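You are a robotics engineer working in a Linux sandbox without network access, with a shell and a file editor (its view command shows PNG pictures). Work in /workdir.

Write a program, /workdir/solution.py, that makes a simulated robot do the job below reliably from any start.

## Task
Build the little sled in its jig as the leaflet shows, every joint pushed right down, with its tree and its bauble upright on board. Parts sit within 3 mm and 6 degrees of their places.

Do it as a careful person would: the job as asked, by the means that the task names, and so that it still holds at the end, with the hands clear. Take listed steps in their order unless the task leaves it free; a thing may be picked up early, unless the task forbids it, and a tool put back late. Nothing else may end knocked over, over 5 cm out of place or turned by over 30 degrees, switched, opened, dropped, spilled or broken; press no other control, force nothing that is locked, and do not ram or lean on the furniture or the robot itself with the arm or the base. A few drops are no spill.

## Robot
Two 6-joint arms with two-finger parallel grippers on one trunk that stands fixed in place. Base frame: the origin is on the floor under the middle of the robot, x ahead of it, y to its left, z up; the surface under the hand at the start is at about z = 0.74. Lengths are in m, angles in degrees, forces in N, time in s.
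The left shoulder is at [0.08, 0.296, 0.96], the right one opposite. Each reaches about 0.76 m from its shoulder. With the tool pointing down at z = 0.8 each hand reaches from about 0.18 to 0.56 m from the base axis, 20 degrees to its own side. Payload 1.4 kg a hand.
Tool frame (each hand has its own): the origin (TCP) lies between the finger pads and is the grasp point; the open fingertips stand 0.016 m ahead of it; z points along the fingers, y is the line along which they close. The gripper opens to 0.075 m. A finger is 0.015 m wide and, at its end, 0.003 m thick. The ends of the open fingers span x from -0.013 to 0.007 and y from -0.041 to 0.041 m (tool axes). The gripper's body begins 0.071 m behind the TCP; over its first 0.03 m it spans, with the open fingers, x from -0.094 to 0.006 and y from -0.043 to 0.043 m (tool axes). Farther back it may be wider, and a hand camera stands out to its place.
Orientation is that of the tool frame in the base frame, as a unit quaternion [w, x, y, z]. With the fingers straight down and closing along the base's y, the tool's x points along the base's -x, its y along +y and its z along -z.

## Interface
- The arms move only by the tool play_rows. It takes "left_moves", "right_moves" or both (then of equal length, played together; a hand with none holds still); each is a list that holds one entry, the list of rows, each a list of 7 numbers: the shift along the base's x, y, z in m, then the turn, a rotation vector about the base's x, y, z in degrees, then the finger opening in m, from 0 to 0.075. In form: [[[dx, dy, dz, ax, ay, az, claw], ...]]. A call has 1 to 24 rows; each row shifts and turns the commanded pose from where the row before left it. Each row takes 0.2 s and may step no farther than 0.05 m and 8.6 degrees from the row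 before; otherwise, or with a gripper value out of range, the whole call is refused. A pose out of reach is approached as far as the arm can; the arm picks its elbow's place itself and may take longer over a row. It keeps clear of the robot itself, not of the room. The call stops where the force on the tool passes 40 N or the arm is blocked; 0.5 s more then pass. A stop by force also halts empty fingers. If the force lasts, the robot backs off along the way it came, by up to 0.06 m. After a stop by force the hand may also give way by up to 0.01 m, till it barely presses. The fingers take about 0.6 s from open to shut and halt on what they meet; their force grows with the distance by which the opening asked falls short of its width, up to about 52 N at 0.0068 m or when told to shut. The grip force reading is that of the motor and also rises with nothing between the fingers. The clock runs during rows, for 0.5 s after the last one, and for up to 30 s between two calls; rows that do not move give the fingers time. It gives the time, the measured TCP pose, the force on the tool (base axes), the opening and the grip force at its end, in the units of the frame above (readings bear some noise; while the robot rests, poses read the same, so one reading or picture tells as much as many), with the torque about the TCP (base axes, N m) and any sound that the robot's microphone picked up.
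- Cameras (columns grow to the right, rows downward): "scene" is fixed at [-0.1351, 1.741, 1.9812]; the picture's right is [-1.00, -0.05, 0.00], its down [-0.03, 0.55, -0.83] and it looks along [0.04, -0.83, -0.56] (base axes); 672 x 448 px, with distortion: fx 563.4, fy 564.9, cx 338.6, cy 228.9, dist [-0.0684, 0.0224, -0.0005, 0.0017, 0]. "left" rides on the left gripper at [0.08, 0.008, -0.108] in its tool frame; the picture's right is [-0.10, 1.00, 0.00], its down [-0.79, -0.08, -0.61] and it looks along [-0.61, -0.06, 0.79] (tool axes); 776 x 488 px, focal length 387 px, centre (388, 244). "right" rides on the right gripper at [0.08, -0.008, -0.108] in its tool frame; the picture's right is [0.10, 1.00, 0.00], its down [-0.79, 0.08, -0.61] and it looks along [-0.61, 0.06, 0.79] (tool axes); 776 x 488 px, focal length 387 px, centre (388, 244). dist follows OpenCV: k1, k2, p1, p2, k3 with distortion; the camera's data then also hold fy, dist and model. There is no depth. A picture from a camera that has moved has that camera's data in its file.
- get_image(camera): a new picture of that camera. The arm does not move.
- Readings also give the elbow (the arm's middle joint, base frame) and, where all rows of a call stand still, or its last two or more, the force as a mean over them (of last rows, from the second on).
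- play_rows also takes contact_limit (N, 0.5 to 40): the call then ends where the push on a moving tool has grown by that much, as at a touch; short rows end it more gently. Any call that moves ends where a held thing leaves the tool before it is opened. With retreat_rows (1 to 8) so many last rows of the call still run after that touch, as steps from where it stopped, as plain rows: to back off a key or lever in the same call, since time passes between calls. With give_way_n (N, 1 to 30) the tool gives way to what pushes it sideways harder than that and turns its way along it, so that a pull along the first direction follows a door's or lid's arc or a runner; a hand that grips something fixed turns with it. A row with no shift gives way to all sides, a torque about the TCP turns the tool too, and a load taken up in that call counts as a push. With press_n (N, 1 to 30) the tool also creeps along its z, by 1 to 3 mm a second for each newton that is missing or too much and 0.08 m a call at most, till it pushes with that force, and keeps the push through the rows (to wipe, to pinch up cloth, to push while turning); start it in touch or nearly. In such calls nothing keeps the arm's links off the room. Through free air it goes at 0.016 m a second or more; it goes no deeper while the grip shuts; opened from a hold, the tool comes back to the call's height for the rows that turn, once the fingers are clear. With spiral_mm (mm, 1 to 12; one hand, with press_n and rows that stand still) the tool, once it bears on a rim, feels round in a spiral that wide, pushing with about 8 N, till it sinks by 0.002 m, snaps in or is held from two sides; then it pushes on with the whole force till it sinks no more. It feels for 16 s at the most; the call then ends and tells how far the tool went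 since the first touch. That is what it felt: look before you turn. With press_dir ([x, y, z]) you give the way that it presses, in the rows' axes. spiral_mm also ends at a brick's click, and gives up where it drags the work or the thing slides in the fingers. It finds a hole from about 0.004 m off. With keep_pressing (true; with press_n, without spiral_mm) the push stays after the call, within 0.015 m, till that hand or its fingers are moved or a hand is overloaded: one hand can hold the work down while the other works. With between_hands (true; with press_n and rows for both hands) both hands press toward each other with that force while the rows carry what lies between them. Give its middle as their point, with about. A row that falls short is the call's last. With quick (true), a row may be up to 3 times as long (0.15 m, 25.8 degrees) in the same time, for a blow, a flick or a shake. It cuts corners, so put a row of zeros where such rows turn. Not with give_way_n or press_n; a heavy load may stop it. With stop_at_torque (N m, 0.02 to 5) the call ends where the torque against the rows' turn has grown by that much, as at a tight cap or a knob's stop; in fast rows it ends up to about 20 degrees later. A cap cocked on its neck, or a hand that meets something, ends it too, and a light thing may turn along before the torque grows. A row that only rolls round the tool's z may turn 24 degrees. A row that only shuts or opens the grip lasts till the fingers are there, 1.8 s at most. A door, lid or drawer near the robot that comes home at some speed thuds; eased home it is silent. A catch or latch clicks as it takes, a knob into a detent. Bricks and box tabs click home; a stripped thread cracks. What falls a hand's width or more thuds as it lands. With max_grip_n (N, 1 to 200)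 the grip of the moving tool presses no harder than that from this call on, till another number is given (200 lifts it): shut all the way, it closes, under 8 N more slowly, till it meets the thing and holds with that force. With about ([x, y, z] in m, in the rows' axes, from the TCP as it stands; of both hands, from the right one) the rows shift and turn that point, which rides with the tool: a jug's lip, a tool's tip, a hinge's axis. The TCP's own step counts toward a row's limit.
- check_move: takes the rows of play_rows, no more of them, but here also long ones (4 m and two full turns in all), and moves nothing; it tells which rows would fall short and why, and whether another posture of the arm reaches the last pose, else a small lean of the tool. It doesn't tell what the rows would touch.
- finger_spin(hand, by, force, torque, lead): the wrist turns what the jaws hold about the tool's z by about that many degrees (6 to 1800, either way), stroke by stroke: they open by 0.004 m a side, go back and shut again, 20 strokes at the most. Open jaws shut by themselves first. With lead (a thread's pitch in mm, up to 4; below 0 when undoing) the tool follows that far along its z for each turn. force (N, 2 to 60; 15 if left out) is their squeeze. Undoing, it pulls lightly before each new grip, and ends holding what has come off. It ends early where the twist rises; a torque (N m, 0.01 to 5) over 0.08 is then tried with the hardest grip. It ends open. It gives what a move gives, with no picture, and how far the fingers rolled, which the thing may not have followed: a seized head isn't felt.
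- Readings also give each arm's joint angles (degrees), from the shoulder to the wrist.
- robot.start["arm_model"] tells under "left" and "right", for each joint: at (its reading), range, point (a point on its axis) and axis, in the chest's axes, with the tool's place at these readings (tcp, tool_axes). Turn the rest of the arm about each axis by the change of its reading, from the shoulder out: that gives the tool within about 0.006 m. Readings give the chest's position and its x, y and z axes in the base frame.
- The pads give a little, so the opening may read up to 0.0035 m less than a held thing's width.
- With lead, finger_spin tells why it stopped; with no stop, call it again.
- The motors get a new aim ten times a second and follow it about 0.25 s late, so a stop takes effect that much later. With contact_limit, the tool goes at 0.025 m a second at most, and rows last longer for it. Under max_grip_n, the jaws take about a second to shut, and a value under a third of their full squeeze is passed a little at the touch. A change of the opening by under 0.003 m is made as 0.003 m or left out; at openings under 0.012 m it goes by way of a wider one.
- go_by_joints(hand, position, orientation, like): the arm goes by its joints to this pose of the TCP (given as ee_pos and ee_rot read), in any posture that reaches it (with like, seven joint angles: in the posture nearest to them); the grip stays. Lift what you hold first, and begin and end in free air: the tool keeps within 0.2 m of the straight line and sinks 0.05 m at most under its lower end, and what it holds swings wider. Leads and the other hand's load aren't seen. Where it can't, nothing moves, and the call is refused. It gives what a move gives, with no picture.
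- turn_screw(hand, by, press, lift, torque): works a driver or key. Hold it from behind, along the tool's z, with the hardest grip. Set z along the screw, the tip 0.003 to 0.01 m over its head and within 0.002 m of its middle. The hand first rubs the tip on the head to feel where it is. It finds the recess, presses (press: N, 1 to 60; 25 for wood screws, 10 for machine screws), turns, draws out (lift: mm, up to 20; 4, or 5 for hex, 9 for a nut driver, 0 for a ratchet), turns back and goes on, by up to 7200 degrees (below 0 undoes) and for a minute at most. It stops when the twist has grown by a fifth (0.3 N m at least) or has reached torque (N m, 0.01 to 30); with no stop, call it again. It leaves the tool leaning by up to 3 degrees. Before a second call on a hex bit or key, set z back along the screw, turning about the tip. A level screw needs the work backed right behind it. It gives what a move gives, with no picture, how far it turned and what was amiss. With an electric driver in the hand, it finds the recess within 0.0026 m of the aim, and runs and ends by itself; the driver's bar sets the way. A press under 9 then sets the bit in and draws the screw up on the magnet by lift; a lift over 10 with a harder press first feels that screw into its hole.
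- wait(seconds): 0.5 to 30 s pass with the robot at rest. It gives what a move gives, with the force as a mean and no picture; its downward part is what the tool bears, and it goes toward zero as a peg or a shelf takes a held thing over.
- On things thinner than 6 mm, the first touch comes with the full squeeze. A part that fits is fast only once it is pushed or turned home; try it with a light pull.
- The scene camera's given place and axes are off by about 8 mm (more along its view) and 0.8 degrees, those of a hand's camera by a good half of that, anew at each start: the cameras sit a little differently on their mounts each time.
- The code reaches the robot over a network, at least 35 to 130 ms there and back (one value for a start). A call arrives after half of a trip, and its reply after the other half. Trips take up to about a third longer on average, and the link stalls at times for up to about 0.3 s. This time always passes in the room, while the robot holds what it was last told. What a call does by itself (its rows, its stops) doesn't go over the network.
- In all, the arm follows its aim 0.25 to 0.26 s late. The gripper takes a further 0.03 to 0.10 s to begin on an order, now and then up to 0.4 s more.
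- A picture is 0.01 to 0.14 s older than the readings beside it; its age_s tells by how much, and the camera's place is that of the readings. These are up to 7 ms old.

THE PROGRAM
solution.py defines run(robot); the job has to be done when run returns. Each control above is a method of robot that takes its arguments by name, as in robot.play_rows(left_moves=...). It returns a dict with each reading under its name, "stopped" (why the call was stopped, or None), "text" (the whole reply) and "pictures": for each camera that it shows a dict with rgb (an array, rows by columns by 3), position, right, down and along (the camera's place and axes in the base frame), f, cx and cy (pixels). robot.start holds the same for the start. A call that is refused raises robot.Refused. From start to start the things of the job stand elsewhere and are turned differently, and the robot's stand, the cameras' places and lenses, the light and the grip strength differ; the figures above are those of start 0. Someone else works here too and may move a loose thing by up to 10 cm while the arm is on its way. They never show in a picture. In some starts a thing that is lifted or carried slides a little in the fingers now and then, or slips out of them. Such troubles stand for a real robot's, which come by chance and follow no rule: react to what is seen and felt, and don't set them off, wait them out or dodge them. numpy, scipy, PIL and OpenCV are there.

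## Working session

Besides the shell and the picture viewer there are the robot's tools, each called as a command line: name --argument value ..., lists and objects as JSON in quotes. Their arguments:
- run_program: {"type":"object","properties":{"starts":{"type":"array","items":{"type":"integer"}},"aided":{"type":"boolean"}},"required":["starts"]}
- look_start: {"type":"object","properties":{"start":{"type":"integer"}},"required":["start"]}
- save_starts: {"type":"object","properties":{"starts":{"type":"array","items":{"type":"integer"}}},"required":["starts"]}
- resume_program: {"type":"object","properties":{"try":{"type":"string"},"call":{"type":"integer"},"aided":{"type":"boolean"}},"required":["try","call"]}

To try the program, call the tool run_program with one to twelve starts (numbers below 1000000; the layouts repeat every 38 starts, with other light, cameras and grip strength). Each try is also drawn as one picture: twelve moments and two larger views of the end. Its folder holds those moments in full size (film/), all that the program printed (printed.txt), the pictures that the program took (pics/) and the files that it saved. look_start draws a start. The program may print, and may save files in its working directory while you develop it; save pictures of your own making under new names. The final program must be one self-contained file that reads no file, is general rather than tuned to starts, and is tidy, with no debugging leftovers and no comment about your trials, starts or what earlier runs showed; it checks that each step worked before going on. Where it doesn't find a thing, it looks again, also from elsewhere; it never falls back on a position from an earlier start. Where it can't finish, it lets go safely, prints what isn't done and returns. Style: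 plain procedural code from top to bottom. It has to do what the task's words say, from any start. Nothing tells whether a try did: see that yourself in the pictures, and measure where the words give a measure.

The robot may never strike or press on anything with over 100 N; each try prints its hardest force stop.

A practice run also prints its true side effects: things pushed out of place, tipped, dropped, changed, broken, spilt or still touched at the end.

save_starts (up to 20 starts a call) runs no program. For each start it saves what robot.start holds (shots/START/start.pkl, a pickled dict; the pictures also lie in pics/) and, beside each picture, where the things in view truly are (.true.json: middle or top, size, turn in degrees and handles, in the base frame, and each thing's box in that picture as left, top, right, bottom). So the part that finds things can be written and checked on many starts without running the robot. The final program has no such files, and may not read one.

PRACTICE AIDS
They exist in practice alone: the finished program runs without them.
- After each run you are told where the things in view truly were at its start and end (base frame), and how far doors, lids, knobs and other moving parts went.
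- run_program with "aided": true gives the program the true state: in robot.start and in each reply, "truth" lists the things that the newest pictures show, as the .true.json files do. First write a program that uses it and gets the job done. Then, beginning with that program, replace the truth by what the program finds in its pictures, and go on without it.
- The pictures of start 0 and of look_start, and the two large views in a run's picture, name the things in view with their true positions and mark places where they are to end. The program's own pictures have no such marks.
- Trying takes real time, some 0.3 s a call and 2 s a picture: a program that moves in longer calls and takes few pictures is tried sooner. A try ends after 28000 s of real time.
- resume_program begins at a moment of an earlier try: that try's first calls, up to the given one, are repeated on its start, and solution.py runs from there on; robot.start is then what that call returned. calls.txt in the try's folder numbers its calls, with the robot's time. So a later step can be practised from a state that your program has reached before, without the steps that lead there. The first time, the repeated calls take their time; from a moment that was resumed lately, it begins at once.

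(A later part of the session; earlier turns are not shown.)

run_program --starts '[175,176,177,178,179,180,181,182]' --aided true

```text
start 175: the program ran to its end; ended at 962 s after 847 calls; force stops 0; side effects: none; picture: runs/063_start175/film.png
truly, at the start (base frame, m): sled runner middle [0.371, 0.275, 0.778], turned -94.0 degrees; sled runner middle [0.368, 0.23, 0.778], turned -94.0 degrees; cross bearer middle [0.398, 0.457, 0.756], turned -170.0 degrees; cross bearer middle [0.562, 0.239, 0.756], turned 39.0 degrees; backrest middle [0.453, 0.351, 0.784], turned -94.0 degrees; narrow slat middle [0.311, 0.025, 0.756], turned -98.0 degrees; narrow slat middle [0.296, -0.094, 0.756], turned -98.0 degrees; wide slat middle [0.303, -0.035, 0.756], turned -98.0 degrees; tow bar middle [0.517, -0.18, 0.748], turned -123.0 degrees; small bauble middle [0.466, 0.03, 0.784], turned -92.0 degrees; mini yarn tree middle [0.347, -0.174, 0.777], turned -5.0 degrees; slat rest middle [0.303, -0.035, 0.746], turned -98.0 degrees; slotted rack middle [0.384, 0.314, 0.745], turned -94.0 degrees; ornament rack middle [0.464, -0.008, 0.748], turned -92.0 degrees; green mailer left inner wall middle [0.325, -0.326, 0.741], turned to -0.0 degrees (shut 90.0, open 0.0); green mailer left wall top middle [0.325, -0.36, 0.741], turned to -0.0 degrees (shut 90.0, open 0.0)
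truly, at the end (base frame, m): sled runner middle [0.406, 0.17, 0.782], turned -90.0 degrees; sled runner middle [0.407, 0.091, 0.782], turned -90.0 degrees; cross bearer middle [0.367, 0.13, 0.794], turned 90.0 degrees; cross bearer middle [0.472, 0.13, 0.795], turned -90.0 degrees; backrest middle [0.509, 0.131, 0.818], turned -90.0 degrees; narrow slat middle [0.42, 0.088, 0.804], turned -90.0 degrees; narrow slat middle [0.419, 0.172, 0.804], turned -90.0 degrees; wide slat middle [0.42, 0.13, 0.803], turned -90.0 degrees; tow bar middle [0.304, 0.13, 0.805], turned -89.0 degrees; small bauble middle [0.44, 0.131, 0.836], turned 38.0 degrees; mini yarn tree middle [0.392, 0.13, 0.834], turned -5.0 degrees; green mailer left outer wall middle [0.325, -0.395, 0.741], turned to -0.0 degrees (shut 90.0, open 0.0); green mailer left front ear middle [0.255, -0.413, 0.741], turned to -0.0 degrees (shut 90.0, open 0.0); green mailer left wall top middle [0.325, -0.36, 0.741], turned to -0.0 degrees (shut 90.0, open 0.0); green mailer left inner wall middle [0.325, -0.326, 0.741], turned to -0.0 degrees (shut 90.0, open 0.0); green mailer left back ear middle [0.395, -0.413, 0.741], turned to 0.0 degrees (shut 90.0, open 0.0)
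truly, parts that move: green mailer left inner wall turns from 90 (shut) to 0 (open) degrees: -0 at the start, -0 to -0 on the way, -0 at the end; green mailer left wall top turns from 90 (shut) to 0 (open) degrees: -0 at the start, -0 to -0 on the way, -0 at the end; green mailer left outer wall turns from 90 (shut) to 0 (open) degrees: -0 at the start, -0 to -0 on the way, -0 at the end; green mailer left front ear turns from 90 (shut) to 0 (open) degrees: -0 at the start, -0 to -0 on the way, -0 at the end; green mailer left back ear turns from 90 (shut) to 0 (open) degrees: 0 at the start, 0 to 0 on the way, 0 at the end; green mailer left lid wing turns from 90 (shut) to 0 (open) degrees: 0 at the start, 0 to 0 on the way, 0 at the end; green mailer lid turns from 90 (shut) to 0 (open) degrees: -0 at the start, -0 to -0 on the way, -0 at the end; green mailer tuck flap turns from 90 (shut) to 0 (open) degrees: -0 at the start, -0 to -0 on the way, -0 at the end

start 176: the program ran to its end; ended at 1001 s after 960 calls; force stops 0; side effects: none; picture: runs/063_start176/film.png
truly, at the start (base frame, m): sled runner middle [0.47, 0.247, 0.778], turned -91.0 degrees; sled runner middle [0.469, 0.202, 0.778], turned -91.0 degrees; cross bearer middle [0.286, 0.205, 0.756], turned 55.0 degrees; cross bearer middle [0.288, 0.31, 0.756], turned 33.0 degrees; backrest middle [0.547, 0.327, 0.784], turned -91.0 degrees; narrow slat middle [0.356, -0.089, 0.756], turned -88.0 degrees; narrow slat middle [0.361, -0.209, 0.756], turned -88.0 degrees; wide slat middle [0.359, -0.149, 0.756], turned -88.0 degrees; tow bar middle [0.602, 0.097, 0.748], turned 87.0 degrees; small bauble middle [0.611, -0.02, 0.772], turned 104.0 degrees; mini yarn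 tree middle [0.655, -0.197, 0.777], turned -66.0 degrees; green mailer left front ear middle [0.305, -0.463, 0.741], turned to -0.0 degrees (shut 90.0, open 0.0); green mailer left wall top middle [0.375, -0.41, 0.741], turned to -0.0 degrees (shut 90.0, open 0.0); green mailer left outer wall middle [0.375, -0.445, 0.741], turned to -0.0 degrees (shut 90.0, open 0.0); green mailer left inner wall middle [0.375, -0.376, 0.741], turned to -0.0 degrees (shut 90.0, open 0.0); green mailer front wall middle [0.303, -0.58, 0.741], turned to -0.0 degrees (shut 90.0, open 0.0)
truly, at the end (base frame, m): sled runner middle [0.457, 0.12, 0.782], turned -90.0 degrees; sled runner middle [0.457, 0.04, 0.782], turned -90.0 degrees; cross bearer middle [0.522, 0.08, 0.794], turned -90.0 degrees; cross bearer middle [0.418, 0.08, 0.794], turned -90.0 degrees; backrest middle [0.559, 0.08, 0.818], turned -90.0 degrees; narrow slat middle [0.47, 0.038, 0.803], turned -90.0 degrees; narrow slat middle [0.47, 0.122, 0.803], turned -90.0 degrees; wide slat middle [0.47, 0.08, 0.803], turned -90.0 degrees; tow bar middle [0.354, 0.081, 0.806], turned -90.0 degrees; small bauble middle [0.49, 0.08, 0.835], turned 94.0 degrees; mini yarn tree middle [0.442, 0.08, 0.834], turned -53.0 degrees; green mailer left front ear middle [0.305, -0.463, 0.741], turned to -0.0 degrees (shut 90.0, open 0.0); green mailer left wall top middle [0.375, -0.41, 0.741], turned to -0.0 degrees (shut 90.0, open 0.0); green mailer left outer wall middle [0.375, -0.445, 0.741], turned to -0.0 degrees (shut 90.0, open 0.0); green mailer left inner wall middle [0.375, -0.376, 0.741], turned to -0.0 degrees (shut 90.0, open 0.0); clear dome middle [0.387, 0.58, 0.777], turned -90.0 degrees
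truly, parts that move: green mailer left front ear turns from 90 (shut) to 0 (open) degrees: -0 at the start, -0 to -0 on the way, -0 at the end; green mailer left wall top turns from 90 (shut) to 0 (open) degrees: -0 at the start, -0 to -0 on the way, -0 at the end; green mailer left outer wall turns from 90 (shut) to 0 (open) degrees: -0 at the start, -0 to -0 on the way, -0 at the end; green mailer left inner wall turns from 90 (shut) to 0 (open) degrees: -0 at the start, -0 to -0 on the way, -0 at the end; green mailer front wall turns from 90 (shut) to 0 (open) degrees: -0 at the start, -0 to -0 on the way, -0 at the end; green mailer left back ear turns from 90 (shut) to 0 (open) degrees: 0 at the start, 0 to 0 on the way, 0 at the end; green mailer left lid wing turns from 90 (shut) to 0 (open) degrees: 0 at the start, 0 to 0 on the way, 0 at the end

start 177: the program ran to its end; ended at 1095 s after 897 calls; force stops 0; side effects: none; picture: runs/063_start177/film.png
truly, at the start (base frame, m): sled runner middle [0.413, 0.277, 0.778], turned -86.0 degrees; sled runner middle [0.416, 0.232, 0.778], turned -86.0 degrees; cross bearer middle [0.234, 0.221, 0.756], turned 76.0 degrees; cross bearer middle [0.32, 0.474, 0.756], turned 25.0 degrees; backrest middle [0.482, 0.364, 0.784], turned -86.0 degrees; narrow slat middle [0.309, -0.026, 0.756], turned -91.0 degrees; narrow slat middle [0.306, -0.146, 0.756], turned -91.0 degrees; wide slat middle [0.308, -0.086, 0.756], turned -91.0 degrees; tow bar middle [0.553, -0.019, 0.748], turned -77.0 degrees; small bauble middle [0.602, 0.007, 0.761], turned -105.0 degrees; mini yarn tree middle [0.543, -0.101, 0.75], turned 86.0 degrees; green mailer left outer wall middle [0.325, -0.395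, 0.741], turned to -0.0 degrees (shut 90.0, open 0.0); green mailer left front ear middle [0.255, -0.413, 0.741], turned to -0.0 degrees (shut 90.0, open 0.0); green mailer left wall top middle [0.325, -0.36, 0.741], turned to -0.0 degrees (shut 90.0, open 0.0); green mailer left inner wall middle [0.325, -0.326, 0.741], turned to -0.0 degrees (shut 90.0, open 0.0); green mailer left back ear middle [0.395, -0.413, 0.741], turned to 0.0 degrees (shut 90.0, open 0.0)
truly, at the end (base frame, m): sled runner middle [0.406, 0.17, 0.782], turned -90.0 degrees; sled runner middle [0.406, 0.09, 0.782], turned -90.0 degrees; cross bearer middle [0.471, 0.13, 0.794], turned 90.0 degrees; cross bearer middle [0.367, 0.13, 0.794], turned -90.0 degrees; backrest middle [0.509, 0.129, 0.818], turned -90.0 degrees; narrow slat middle [0.419, 0.088, 0.804], turned -90.0 degrees; narrow slat middle [0.419, 0.172, 0.804], turned -90.0 degrees; wide slat middle [0.419, 0.13, 0.803], turned -90.0 degrees; tow bar middle [0.304, 0.129, 0.805], turned -90.0 degrees; small bauble middle [0.439, 0.13, 0.835], turned 22.0 degrees; mini yarn tree middle [0.391, 0.129, 0.834], turned 48.0 degrees; green mailer left outer wall middle [0.325, -0.395, 0.741], turned to -0.0 degrees (shut 90.0, open 0.0); green mailer left front ear middle [0.255, -0.413, 0.741], turned to -0.0 degrees (shut 90.0, open 0.0); green mailer left wall top middle [0.325, -0.36, 0.741], turned to -0.0 degrees (shut 90.0, open 0.0); green mailer left back ear middle [0.395, -0.413, 0.741], turned to 0.0 degrees (shut 90.0, open 0.0); green mailer left inner wall middle [0.325, -0.326, 0.741], turned to -0.0 degrees (shut 90.0, open 0.0)
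truly, parts that move: green mailer left outer wall turns from 90 (shut) to 0 (open) degrees: -0 at the start, -0 to -0 on the way, -0 at the end; green mailer left front ear turns from 90 (shut) to 0 (open) degrees: -0 at the start, -0 to -0 on the way, -0 at the end; green mailer left wall top turns from 90 (shut) to 0 (open) degrees: -0 at the start, -0 to -0 on the way, -0 at the end; green mailer left inner wall turns from 90 (shut) to 0 (open) degrees: -0 at the start, -0 to -0 on the way, -0 at the end; green mailer left back ear turns from 90 (shut) to 0 (open) degrees: 0 at the start, 0 to 0 on the way, 0 at the end; green mailer left lid wing turns from 90 (shut) to 0 (open) degrees: 0 at the start, 0 to 0 on the way, 0 at the end; green mailer lid turns from 90 (shut) to 0 (open) degrees: -0 at the start, -0 to -0 on the way, -0 at the end

start 178: the program ran to its end; ended at 1535 s after 1228 calls; force stops 0; side effects: none; picture: runs/063_start178/film.png
truly, at the start (base frame, m): sled runner middle [0.416, 0.327, 0.778], turned -83.0 degrees; sled runner middle [0.422, 0.282, 0.778], turned -83.0 degrees; cross bearer middle [0.332, 0.399, 0.76], turned -83.0 degrees; cross bearer middle [0.602, 0.285, 0.756], turned 90.0 degrees; backrest middle [0.481, 0.417, 0.784], turned -83.0 degrees; narrow slat middle [0.332, 0.055, 0.756], turned -85.0 degrees; narrow slat middle [0.342, -0.064, 0.756], turned -85.0 degrees; wide slat middle [0.337, -0.004, 0.756], turned -85.0 degrees; tow bar middle [0.616, -0.062, 0.748], turned -90.0 degrees; small bauble middle [0.596, 0.094, 0.757], turned -19.0 degrees; mini yarn tree middle [0.552, -0.118, 0.777], turned -44.0 degrees; slat rest middle [0.337, -0.004, 0.746], turned -85.0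 degrees; clear dome middle [0.387, 0.68, 0.777], turned -90.0 degrees; slotted rack middle [0.422, 0.368, 0.745], turned -83.0 degrees; ornament rack middle [0.519, -0.007, 0.748], turned -105.0 degrees; green mailer left inner wall middle [0.375, -0.276, 0.741], turned to -0.0 degrees (shut 90.0, open 0.0)
truly, at the end (base frame, m): sled runner middle [0.456, 0.22, 0.782], turned -90.0 degrees; sled runner middle [0.456, 0.14, 0.782], turned -90.0 degrees; cross bearer middle [0.417, 0.18, 0.794], turned 90.0 degrees; cross bearer middle [0.522, 0.18, 0.794], turned 90.0 degrees; backrest middle [0.558, 0.18, 0.818], turned -90.0 degrees; narrow slat middle [0.47, 0.139, 0.804], turned -90.0 degrees; narrow slat middle [0.469, 0.223, 0.803], turned -90.0 degrees; wide slat middle [0.469, 0.181, 0.803], turned -90.0 degrees; tow bar middle [0.353, 0.179, 0.804], turned -91.0 degrees; small bauble middle [0.49, 0.181, 0.835], turned -55.0 degrees; mini yarn tree middle [0.441, 0.18, 0.834], turned -48.0 degrees; green mailer left front ear middle [0.305, -0.363, 0.741], turned to -0.0 degrees (shut 90.0, open 0.0); green mailer front wall middle [0.303, -0.48, 0.741], turned to -0.0 degrees (shut 90.0, open 0.0); green mailer middle [0.375, -0.48, 0.741], turned -90.0 degrees; green mailer left outer wall middle [0.375, -0.345, 0.741], turned to -0.0 degrees (shut 90.0, open 0.0); slotted rack middle [0.422, 0.367, 0.745], turned -83.0 degrees
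truly, parts that move: green mailer left inner wall turns from 90 (shut) to 0 (open) degrees: -0 at the start, -0 to -0 on the way, -0 at the end; green mailer front wall turns from 90 (shut) to 0 (open) degrees: -0 at the start, -0 to -0 on the way, -0 at the end; green mailer left front ear turns from 90 (shut) to 0 (open) degrees: -0 at the start, -0 to -0 on the way, -0 at the end; green mailer left outer wall turns from 90 (shut) to 0 (open) degrees: -0 at the start, -0 to -0 on the way, -0 at the end; green mailer left wall top turns from 90 (shut) to 0 (open) degrees: -0 at the start, -0 to -0 on the way, -0 at the end; green mailer left back ear turns from 90 (shut) to 0 (open) degrees: 0 at the start, 0 to 0 on the way, 0 at the end; green mailer left lid wing turns from 90 (shut) to 0 (open) degrees: 0 at the start, 0 to 0 on the way, 0 at the end; green mailer back wall turns from 90 (shut) to 0 (open) degrees: -0 at the start, -0 to -0 on the way, -0 at the end

start 179: the program ran to its end; ended at 761 s after 743 calls; force stops 0; side effects: none; picture: runs/063_start179/film.png
truly, at the start (base frame, m): sled runner middle [0.388, 0.24, 0.778], turned -84.0 degrees; sled runner middle [0.393, 0.195, 0.778], turned -84.0 degrees; cross bearer middle [0.304, 0.313, 0.76], turned -84.0 degrees; cross bearer middle [0.374, 0.321, 0.76], turned -84.0 degrees; backrest middle [0.454, 0.33, 0.784], turned -84.0 degrees; narrow slat middle [0.301, -0.05, 0.756], turned -82.0 degrees; narrow slat middle [0.318, -0.169, 0.756], turned -82.0 degrees; wide slat middle [0.309, -0.109, 0.756], turned -82.0 degrees; tow bar middle [0.563, 0.003, 0.748], turned 65.0 degrees; small bauble middle [0.564, -0.104, 0.772], turned -6.0 degrees; mini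 yarn tree middle [0.524, -0.166, 0.777], turned -106.0 degrees; green mailer left wall top middle [0.325, -0.41, 0.741], turned to -0.0 degrees (shut 90.0, open 0.0); green mailer left outer wall middle [0.325, -0.445, 0.741], turned to -0.0 degrees (shut 90.0, open 0.0); green mailer left inner wall middle [0.325, -0.376, 0.741], turned to -0.0 degrees (shut 90.0, open 0.0); green mailer left front ear middle [0.255, -0.463, 0.741], turned to -0.0 degrees (shut 90.0, open 0.0); slotted rack middle [0.394, 0.281, 0.745], turned -84.0 degrees
truly, at the end (base frame, m): sled runner middle [0.407, 0.12, 0.782], turned -90.0 degrees; sled runner middle [0.407, 0.04, 0.782], turned -90.0 degrees; cross bearer middle [0.367, 0.08, 0.794], turned -90.0 degrees; cross bearer middle [0.472, 0.08, 0.794], turned 90.0 degrees; backrest middle [0.509, 0.08, 0.818], turned -90.0 degrees; narrow slat middle [0.42, 0.038, 0.804], turned -90.0 degrees; narrow slat middle [0.42, 0.122, 0.804], turned 90.0 degrees; wide slat middle [0.42, 0.08, 0.803], turned -90.0 degrees; tow bar middle [0.304, 0.08, 0.804], turned 90.0 degrees; small bauble middle [0.44, 0.08, 0.835], turned 4.0 degrees; mini yarn tree middle [0.392, 0.08, 0.834], turned -59.0 degrees; green mailer left wall top middle [0.325, -0.41, 0.741], turned to -0.0 degrees (shut 90.0, open 0.0); green mailer left outer wall middle [0.325, -0.445, 0.741], turned to -0.0 degrees (shut 90.0, open 0.0); green mailer left inner wall middle [0.325, -0.376, 0.741], turned to -0.0 degrees (shut 90.0, open 0.0); green mailer left front ear middle [0.255, -0.463, 0.741], turned to -0.0 degrees (shut 90.0, open 0.0); green mailer left back ear middle [0.395, -0.463, 0.741], turned to 0.0 degrees (shut 90.0, open 0.0)
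truly, parts that move: green mailer left wall top turns from 90 (shut) to 0 (open) degrees: -0 at the start, -0 to -0 on the way, -0 at the end; green mailer left outer wall turns from 90 (shut) to 0 (open) degrees: -0 at the start, -0 to -0 on the way, -0 at the end; green mailer left inner wall turns from 90 (shut) to 0 (open) degrees: -0 at the start, -0 to -0 on the way, -0 at the end; green mailer left front ear turns from 90 (shut) to 0 (open) degrees: -0 at the start, -0 to -0 on the way, -0 at the end; green mailer left back ear turns from 90 (shut) to 0 (open) degrees: 0 at the start, 0 to 0 on the way, 0 at the end; green mailer left lid wing turns from 90 (shut) to 0 (open) degrees: 0 at the start, 0 to 0 on the way, 0 at the end

start 180: the program ran to its end; ended at 793 s after 733 calls; force stops 0; side effects: none; picture: runs/063_start180/film.png
truly, at the start (base frame, m): sled runner middle [0.437, 0.245, 0.778], turned -90.0 degrees; sled runner middle [0.437, 0.2, 0.778], turned -90.0 degrees; cross bearer middle [0.274, 0.326, 0.756], turned -113.0 degrees; cross bearer middle [0.494, 0.166, 0.756], turned -173.0 degrees; backrest middle [0.512, 0.327, 0.784], turned -90.0 degrees; narrow slat middle [0.36, -0.07, 0.756], turned -87.0 degrees; narrow slat middle [0.367, -0.19, 0.756], turned -87.0 degrees; wide slat middle [0.364, -0.13, 0.756], turned -87.0 degrees; tow bar middle [0.596, -0.048, 0.748], turned -173.0 degrees; small bauble middle [0.519, -0.075, 0.772], turned 20.0 degrees; mini yarn tree middle [0.61, -0.103, 0.777], turned -74.0 degrees; green mailer left front ear middle [0.305, -0.463, 0.741], turned to -0.0 degrees (shut 90.0, open 0.0); green mailer left wall top middle [0.375, -0.41, 0.741], turned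 to -0.0 degrees (shut 90.0, open 0.0); green mailer left outer wall middle [0.375, -0.445, 0.741], turned to -0.0 degrees (shut 90.0, open 0.0); green mailer left inner wall middle [0.375, -0.376, 0.741], turned to -0.0 degrees (shut 90.0, open 0.0); slotted rack middle [0.447, 0.285, 0.745], turned -90.0 degrees
truly, at the end (base frame, m): sled runner middle [0.457, 0.12, 0.782], turned -90.0 degrees; sled runner middle [0.457, 0.04, 0.782], turned -90.0 degrees; cross bearer middle [0.417, 0.08, 0.794], turned 90.0 degrees; cross bearer middle [0.522, 0.08, 0.794], turned -90.0 degrees; backrest middle [0.559, 0.08, 0.818], turned -90.0 degrees; narrow slat middle [0.47, 0.038, 0.803], turned -90.0 degrees; narrow slat middle [0.47, 0.122, 0.803], turned -90.0 degrees; wide slat middle [0.47, 0.08, 0.803], turned -90.0 degrees; tow bar middle [0.355, 0.08, 0.804], turned -90.0 degrees; small bauble middle [0.49, 0.08, 0.835], turned -47.0 degrees; mini yarn tree middle [0.442, 0.08, 0.834], turned -79.0 degrees; green mailer left front ear middle [0.305, -0.463, 0.741], turned to -0.0 degrees (shut 90.0, open 0.0); green mailer left wall top middle [0.375, -0.41, 0.741], turned to -0.0 degrees (shut 90.0, open 0.0); green mailer left outer wall middle [0.375, -0.445, 0.741], turned to -0.0 degrees (shut 90.0, open 0.0); green mailer left inner wall middle [0.375, -0.376, 0.741], turned to -0.0 degrees (shut 90.0, open 0.0); green mailer left back ear middle [0.445, -0.463, 0.741], turned to 0.0 degrees (shut 90.0, open 0.0)
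truly, parts that move: green mailer left front ear turns from 90 (shut) to 0 (open) degrees: -0 at the start, -0 to -0 on the way, -0 at the end; green mailer left wall top turns from 90 (shut) to 0 (open) degrees: -0 at the start, -0 to -0 on the way, -0 at the end; green mailer left outer wall turns from 90 (shut) to 0 (open) degrees: -0 at the start, -0 to -0 on the way, -0 at the end; green mailer left inner wall turns from 90 (shut) to 0 (open) degrees: -0 at the start, -0 to -0 on the way, -0 at the end; green mailer front wall turns from 90 (shut) to 0 (open) degrees: -0 at the start, -0 to -0 on the way, -0 at the end; green mailer left back ear turns from 90 (shut) to 0 (open) degrees: 0 at the start, 0 to 0 on the way, 0 at the end; green mailer left lid wing turns from 90 (shut) to 0 (open) degrees: 0 at the start, 0 to 0 on the way, 0 at the end

start 181: the program ran to its end; ended at 855 s after 822 calls; force stops 0; side effects: none; picture: runs/063_start181/film.png
truly, at the start (base frame, m): sled runner middle [0.469, 0.351, 0.778], turned -90.0 degrees; sled runner middle [0.469, 0.306, 0.778], turned -90.0 degrees; cross bearer middle [0.395, 0.433, 0.76], turned -90.0 degrees; cross bearer middle [0.248, 0.445, 0.756], turned 137.0 degrees; backrest middle [0.545, 0.433, 0.784], turned -90.0 degrees; narrow slat middle [0.33, 0.025, 0.756], turned -85.0 degrees; narrow slat middle [0.341, -0.094, 0.756], turned -85.0 degrees; wide slat middle [0.336, -0.034, 0.756], turned -85.0 degrees; tow bar middle [0.548, 0.092, 0.748], turned -103.0 degrees; small bauble middle [0.544, -0.043, 0.772], turned -89.0 degrees; mini yarn tree middle [0.541, -0.113, 0.777], turned 173.0 degrees; slat rest middle [0.336, -0.034, 0.746], turned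 -85.0 degrees; slotted rack middle [0.48, 0.391, 0.745], turned -90.0 degrees; ornament rack middle [0.472, -0.02, 0.748], turned -90.0 degrees; green mailer left inner wall middle [0.325, -0.276, 0.741], turned to -0.0 degrees (shut 90.0, open 0.0); green mailer left wall top middle [0.325, -0.31, 0.741], turned to -0.0 degrees (shut 90.0, open 0.0)
truly, at the end (base frame, m): sled runner middle [0.407, 0.22, 0.782], turned -90.0 degrees; sled runner middle [0.407, 0.14, 0.782], turned -90.0 degrees; cross bearer middle [0.473, 0.18, 0.794], turned 90.0 degrees; cross bearer middle [0.368, 0.18, 0.794], turned 90.0 degrees; backrest middle [0.51, 0.179, 0.819], turned -90.0 degrees; narrow slat middle [0.42, 0.138, 0.803], turned -90.0 degrees; narrow slat middle [0.42, 0.221, 0.803], turned -90.0 degrees; wide slat middle [0.42, 0.179, 0.803], turned -90.0 degrees; tow bar middle [0.305, 0.18, 0.804], turned -90.0 degrees; small bauble middle [0.44, 0.179, 0.835], turned -38.0 degrees; mini yarn tree middle [0.392, 0.179, 0.834], turned 177.0 degrees; green mailer left front ear middle [0.255, -0.363, 0.741], turned to -0.0 degrees (shut 90.0, open 0.0); green mailer front wall middle [0.253, -0.48, 0.741], turned to -0.0 degrees (shut 90.0, open 0.0); green mailer middle [0.325, -0.48, 0.741], turned -90.0 degrees; green mailer left outer wall middle [0.325, -0.345, 0.741], turned to -0.0 degrees (shut 90.0, open 0.0); green mailer left wall top middle [0.325, -0.31, 0.741], turned to -0.0 degrees (shut 90.0, open 0.0)
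truly, parts that move: green mailer left inner wall turns from 90 (shut) to 0 (open) degrees: -0 at the start, -0 to -0 on the way, -0 at the end; green mailer left wall top turns from 90 (shut) to 0 (open) degrees: -0 at the start, -0 to -0 on the way, -0 at the end; green mailer left front ear turns from 90 (shut) to 0 (open) degrees: -0 at the start, -0 to -0 on the way, -0 at the end; green mailer left outer wall turns from 90 (shut) to 0 (open) degrees: -0 at the start, -0 to -0 on the way, -0 at the end; green mailer front wall turns from 90 (shut) to 0 (open) degrees: -0 at the start, -0 to -0 on the way, -0 at the end; green mailer left back ear turns from 90 (shut) to 0 (open) degrees: 0 at the start, 0 to 0 on the way, 0 at the end; green mailer left lid wing turns from 90 (shut) to 0 (open) degrees: 0 at the start, 0 to 0 on the way, 0 at the end; green mailer back wall turns from 90 (shut) to 0 (open) degrees: -0 at the start, -0 to -0 on the way, -0 at the end

start 182: the program ran to its end; ended at 1359 s after 1187 calls; force stops 0; side effects: none; picture: runs/063_start182/film.png
truly, at the start (base frame, m): sled runner middle [0.416, 0.246, 0.778], turned -88.0 degrees; sled runner middle [0.417, 0.201, 0.778], turned -88.0 degrees; cross bearer middle [0.338, 0.326, 0.76], turned -88.0 degrees; cross bearer middle [0.257, 0.071, 0.756], turned 88.0 degrees; backrest middle [0.488, 0.33, 0.784], turned -88.0 degrees; narrow slat middle [0.312, -0.091, 0.756], turned -108.0 degrees; narrow slat middle [0.275, -0.205, 0.756], turned -108.0 degrees; wide slat middle [0.293, -0.148, 0.756], turned -108.0 degrees; tow bar middle [0.554, -0.126, 0.748], turned -97.0 degrees; small bauble middle [0.632, -0.162, 0.758], turned 23.0 degrees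; mini yarn tree middle [0.513, -0.23, 0.777], turned 32.0 degrees; green mailer left front ear middle [0.255, -0.463, 0.741], turned to -0.0 degrees (shut 90.0, open 0.0); green mailer left outer wall middle [0.325, -0.445, 0.741], turned to -0.0 degrees (shut 90.0, open 0.0); green mailer left wall top middle [0.325, -0.41, 0.741], turned to -0.0 degrees (shut 90.0, open 0.0); green mailer left inner wall middle [0.325, -0.376, 0.741], turned to -0.0 degrees (shut 90.0, open 0.0); green mailer left back ear middle [0.395, -0.463, 0.741], turned to 0.0 degrees (shut 90.0, open 0.0)
truly, at the end (base frame, m): sled runner middle [0.406, 0.12, 0.782], turned -90.0 degrees; sled runner middle [0.407, 0.04, 0.782], turned -90.0 degrees; cross bearer middle [0.367, 0.08, 0.794], turned 90.0 degrees; cross bearer middle [0.472, 0.08, 0.794], turned 90.0 degrees; backrest middle [0.509, 0.08, 0.818], turned -90.0 degrees; narrow slat middle [0.42, 0.038, 0.803], turned -90.0 degrees; narrow slat middle [0.42, 0.122, 0.804], turned 90.0 degrees; wide slat middle [0.42, 0.08, 0.803], turned -90.0 degrees; tow bar middle [0.304, 0.08, 0.804], turned -90.0 degrees; small bauble middle [0.44, 0.08, 0.835], turned -83.0 degrees; mini yarn tree middle [0.392, 0.08, 0.834], turned 66.0 degrees; green mailer left wall top middle [0.325, -0.41, 0.741], turned to -0.0 degrees (shut 90.0, open 0.0); green mailer left outer wall middle [0.325, -0.445, 0.741], turned to -0.0 degrees (shut 90.0, open 0.0); green mailer left inner wall middle [0.325, -0.376, 0.741], turned to -0.0 degrees (shut 90.0, open 0.0); green mailer left front ear middle [0.255, -0.463, 0.741], turned to -0.0 degrees (shut 90.0, open 0.0); green mailer left back ear middle [0.395, -0.463, 0.741], turned to 0.0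 degrees (shut 90.0, open 0.0)
truly, parts that move: green mailer left front ear turns from 90 (shut) to 0 (open) degrees: -0 at the start, -0 to -0 on the way, -0 at the end; green mailer left outer wall turns from 90 (shut) to 0 (open) degrees: -0 at the start, -0 to -0 on the way, -0 at the end; green mailer left wall top turns from 90 (shut) to 0 (open) degrees: -0 at the start, -0 to -0 on the way, -0 at the end; green mailer left inner wall turns from 90 (shut) to 0 (open) degrees: -0 at the start, -0 to -0 on the way, -0 at the end; green mailer left back ear turns from 90 (shut) to 0 (open) degrees: 0 at the start, 0 to 0 on the way, 0 at the end; green mailer left lid wing turns from 90 (shut) to 0 (open) degrees: 0 at the start, 0 to 0 on the way, 0 at the end
```

```bash
cd /workdir; for s in 175 176 177 178 179 180 181 182; do echo "== $s"; grep -h "TROUBLE\|FAULT\|FIN\|again\|SEARCH\|poke \(left\|right\)\|travel" runs/063_start$s/notes.txt | cut -c1-150; grep " true " runs/063_start$s/notes.txt | tail -1; done
```

```text
== 175
298 FAULT [] ['runner 2', 'runner 1', 'bearer 2', 'bearer 1']
304 FAULT [] ['runner 2', 'runner 1', 'bearer 2', 'bearer 1']
304 bearer 1 again ('left', '0.8')
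689 FAULT [] ['narrow slat 2']
696 FAULT [] ['narrow slat 2']
696 narrow slat 2 again ('left', '1.7')
847 FIN [] 2142
845 true rr(-1.1 0.0 0.4|0) rr(-0.1 1.0 0.4|1) br(-0.5 0.0 0.0|2) br(-0.5 0.0 1.0|1) bt(-0.5 1.0 -0.0|0) nt(-0.0 -0.0 1.0|0) nt(-1.0 -0.0 1.0|1) wt(-0.0 0.0 0.0|0) tr(-0.5 0.0 1.0|1) be(-0.0 1.0 0.5|1) te(-0.0 0.0 0.5|1)
== 176
351 FAULT [] ['bearer 2']
357 FAULT [] ['bearer 2']
357 bearer 2 again ('left', '1.3')
670 FAULT [] ['narrow slat 1', 'backrest']
677 FAULT [] ['wide slat', 'narrow slat 1']
677 wide slat again ('left', '2.3')
724 FAULT [] ['narrow slat 2', 'narrow slat 1']
724 narrow slat 2 again ('left', '1.9')
960 FIN [] 2268
957 true rr(-0.1 -0.0 0.4|0) rr(-0.1 0.0 0.4|0) br(-0.5 0.0 0.0|2) br(0.5 0.0 0.0|0) bt(-0.5 0.0 -0.0|1) nt(-0.0 0.0 0.0|0) nt(-0.0 -0.0 0.0|0) wt(-0.0 0.0 0.0|0) tr(-0.5 1.0 2.0|2) be(-0.0 0.0 -0.5|0) te(-0.0 0.0 0.5|0)
== 177
695 TROUBLE blocked
760 FAULT [] ['narrow slat 1']
897 FIN [] 2229
895 true rr(-1.1 0.0 0.4|0) rr(-1.1 -0.0 0.4|0) br(-1.5 0.0 0.0|2) br(-0.5 0.0 0.0|0) bt(-0.5 -1.0 -0.0|1) nt(-1.0 -0.0 1.0|1) nt(-1.0 -0.0 1.0|1) wt(-1.0 0.0 0.0|0) tr(-0.5 -1.0 1.0|1) be(-1.0 0.0 -0.5|0) te(-1.0 -1.0 0.5|0)
== 178
209 TROUBLE moved
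215 SEARCH [0.6 -0.1 0.4 -1.4 -0.1 -179.9]
227 TROUBLE no way
233 SEARCH [8.7 -6.3 -83.6 -2.5 -2.4 -178.5]
236 TROUBLE moved
242 SEARCH [-0.5 -0.0 0.3 -0.9 4.1 179.8]
336 FAULT [] ['bearer 1']
342 FAULT [] ['bearer 1']
342 bearer 1 again ('left', '1.1')
761 FAULT [] ['narrow slat 2']
769 FAULT [] ['narrow slat 2']
769 narrow slat 2 again ('left', '1.7')
881 TROUBLE badly held
971 TROUBLE blocked
1062 FAULT [] ['bauble']
1115 FAULT [] ['bauble']
1184 FAULT [] ['bauble']
1228 FIN [] 2613
1226 true rr(-1.1 -0.0 0.4|0) rr(-1.1 -0.0 0.4|1) br(-0.5 -0.0 0.0|2) br(-0.5 -0.0 0.0|0) bt(-1.5 -0.0 -0.0|1) nt(-0.0 1.0 1.0|0) nt(-1.0 1.0 0.0|0) wt(-1.0 1.0 0.0|0) tr(-1.5 -1.0 0.0|1) be(-0.0 1.0 -0.5|2) te(-1.0 -0.0 0.5|0)
== 179
743 FIN [] 1847
740 true rr(-0.1 -0.0 0.4|0) rr(-0.1 0.0 0.4|1) br(-0.5 0.0 0.0|1) br(-0.5 0.0 0.0|1) bt(-0.5 0.0 -0.0|0) nt(-0.0 0.0 1.0|1) nt(-0.0 -0.0 1.0|1) wt(-0.0 0.0 0.0|0) tr(-0.5 0.0 0.0|1) be(-0.0 0.0 -0.5|0) te(-0.0 0.0 0.5|0)
== 180
733 FIN [] 1974
730 true rr(-0.1 -0.0 0.4|1) rr(-0.1 0.0 0.4|1) br(-0.5 0.0 0.0|0) br(-0.5 0.0 0.0|1) bt(-0.5 0.0 -0.0|0) nt(-0.0 0.0 0.0|0) nt(-0.0 -0.0 0.0|0) wt(-0.0 0.0 0.0|0) tr(0.5 0.0 0.0|3) be(-0.0 0.0 -0.5|2) te(-0.0 0.0 0.5|0)
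== 181
822 FIN [] 1978
820 true rr(-0.1 -0.0 0.4|1) rr(-0.1 -0.0 0.4|0) br(0.5 -0.0 0.0|1) br(0.5 -0.0 0.0|1) bt(0.5 -1.0 1.0|2) nt(-0.0 -0.0 0.0|0) nt(-0.0 -1.0 0.0|0) wt(-0.0 -1.0 0.0|0) tr(0.5 -0.0 0.0|1) be(-0.0 -1.0 -0.5|1) te(-0.0 -1.0 0.5|0)
== 182
45 TROUBLE dropped
51 SEARCH [2.9 0.2 -40.2 -0.2 -2.6 0.2]
580 FAULT [] ['narrow slat 1']
587 FAULT [] ['narrow slat 1', 'narrow slat 2']
587 narrow slat 1 again ('left', '1.8')
782 TROUBLE not in
843 TROUBLE not in
868 TROUBLE moved
875 SEARCH [-50.2 -69.3 22.9 123.4 -11.6 101.0]
988 FAULT [] ['narrow slat 2', 'narrow slat 1']
995 FAULT [] ['narrow slat 2', 'narrow slat 1']
995 narrow slat 2 again ('left', '1.6')
1134 FAULT [] ['bauble']
1187 FIN [] 2755
1184 true rr(-1.1 -0.0 0.4|1) rr(-0.1 0.0 0.4|1) br(-0.5 0.0 0.0|2) br(-0.5 0.0 0.0|1) bt(-0.5 0.0 -0.0|0) nt(-0.0 0.0 0.0|0) nt(-0.0 -0.0 1.0|1) wt(-0.0 0.0 0.0|0) tr(-0.5 0.0 0.0|1) be(-0.0 0.0 -0.5|4) te(-0.0 0.0 0.5|0)
```

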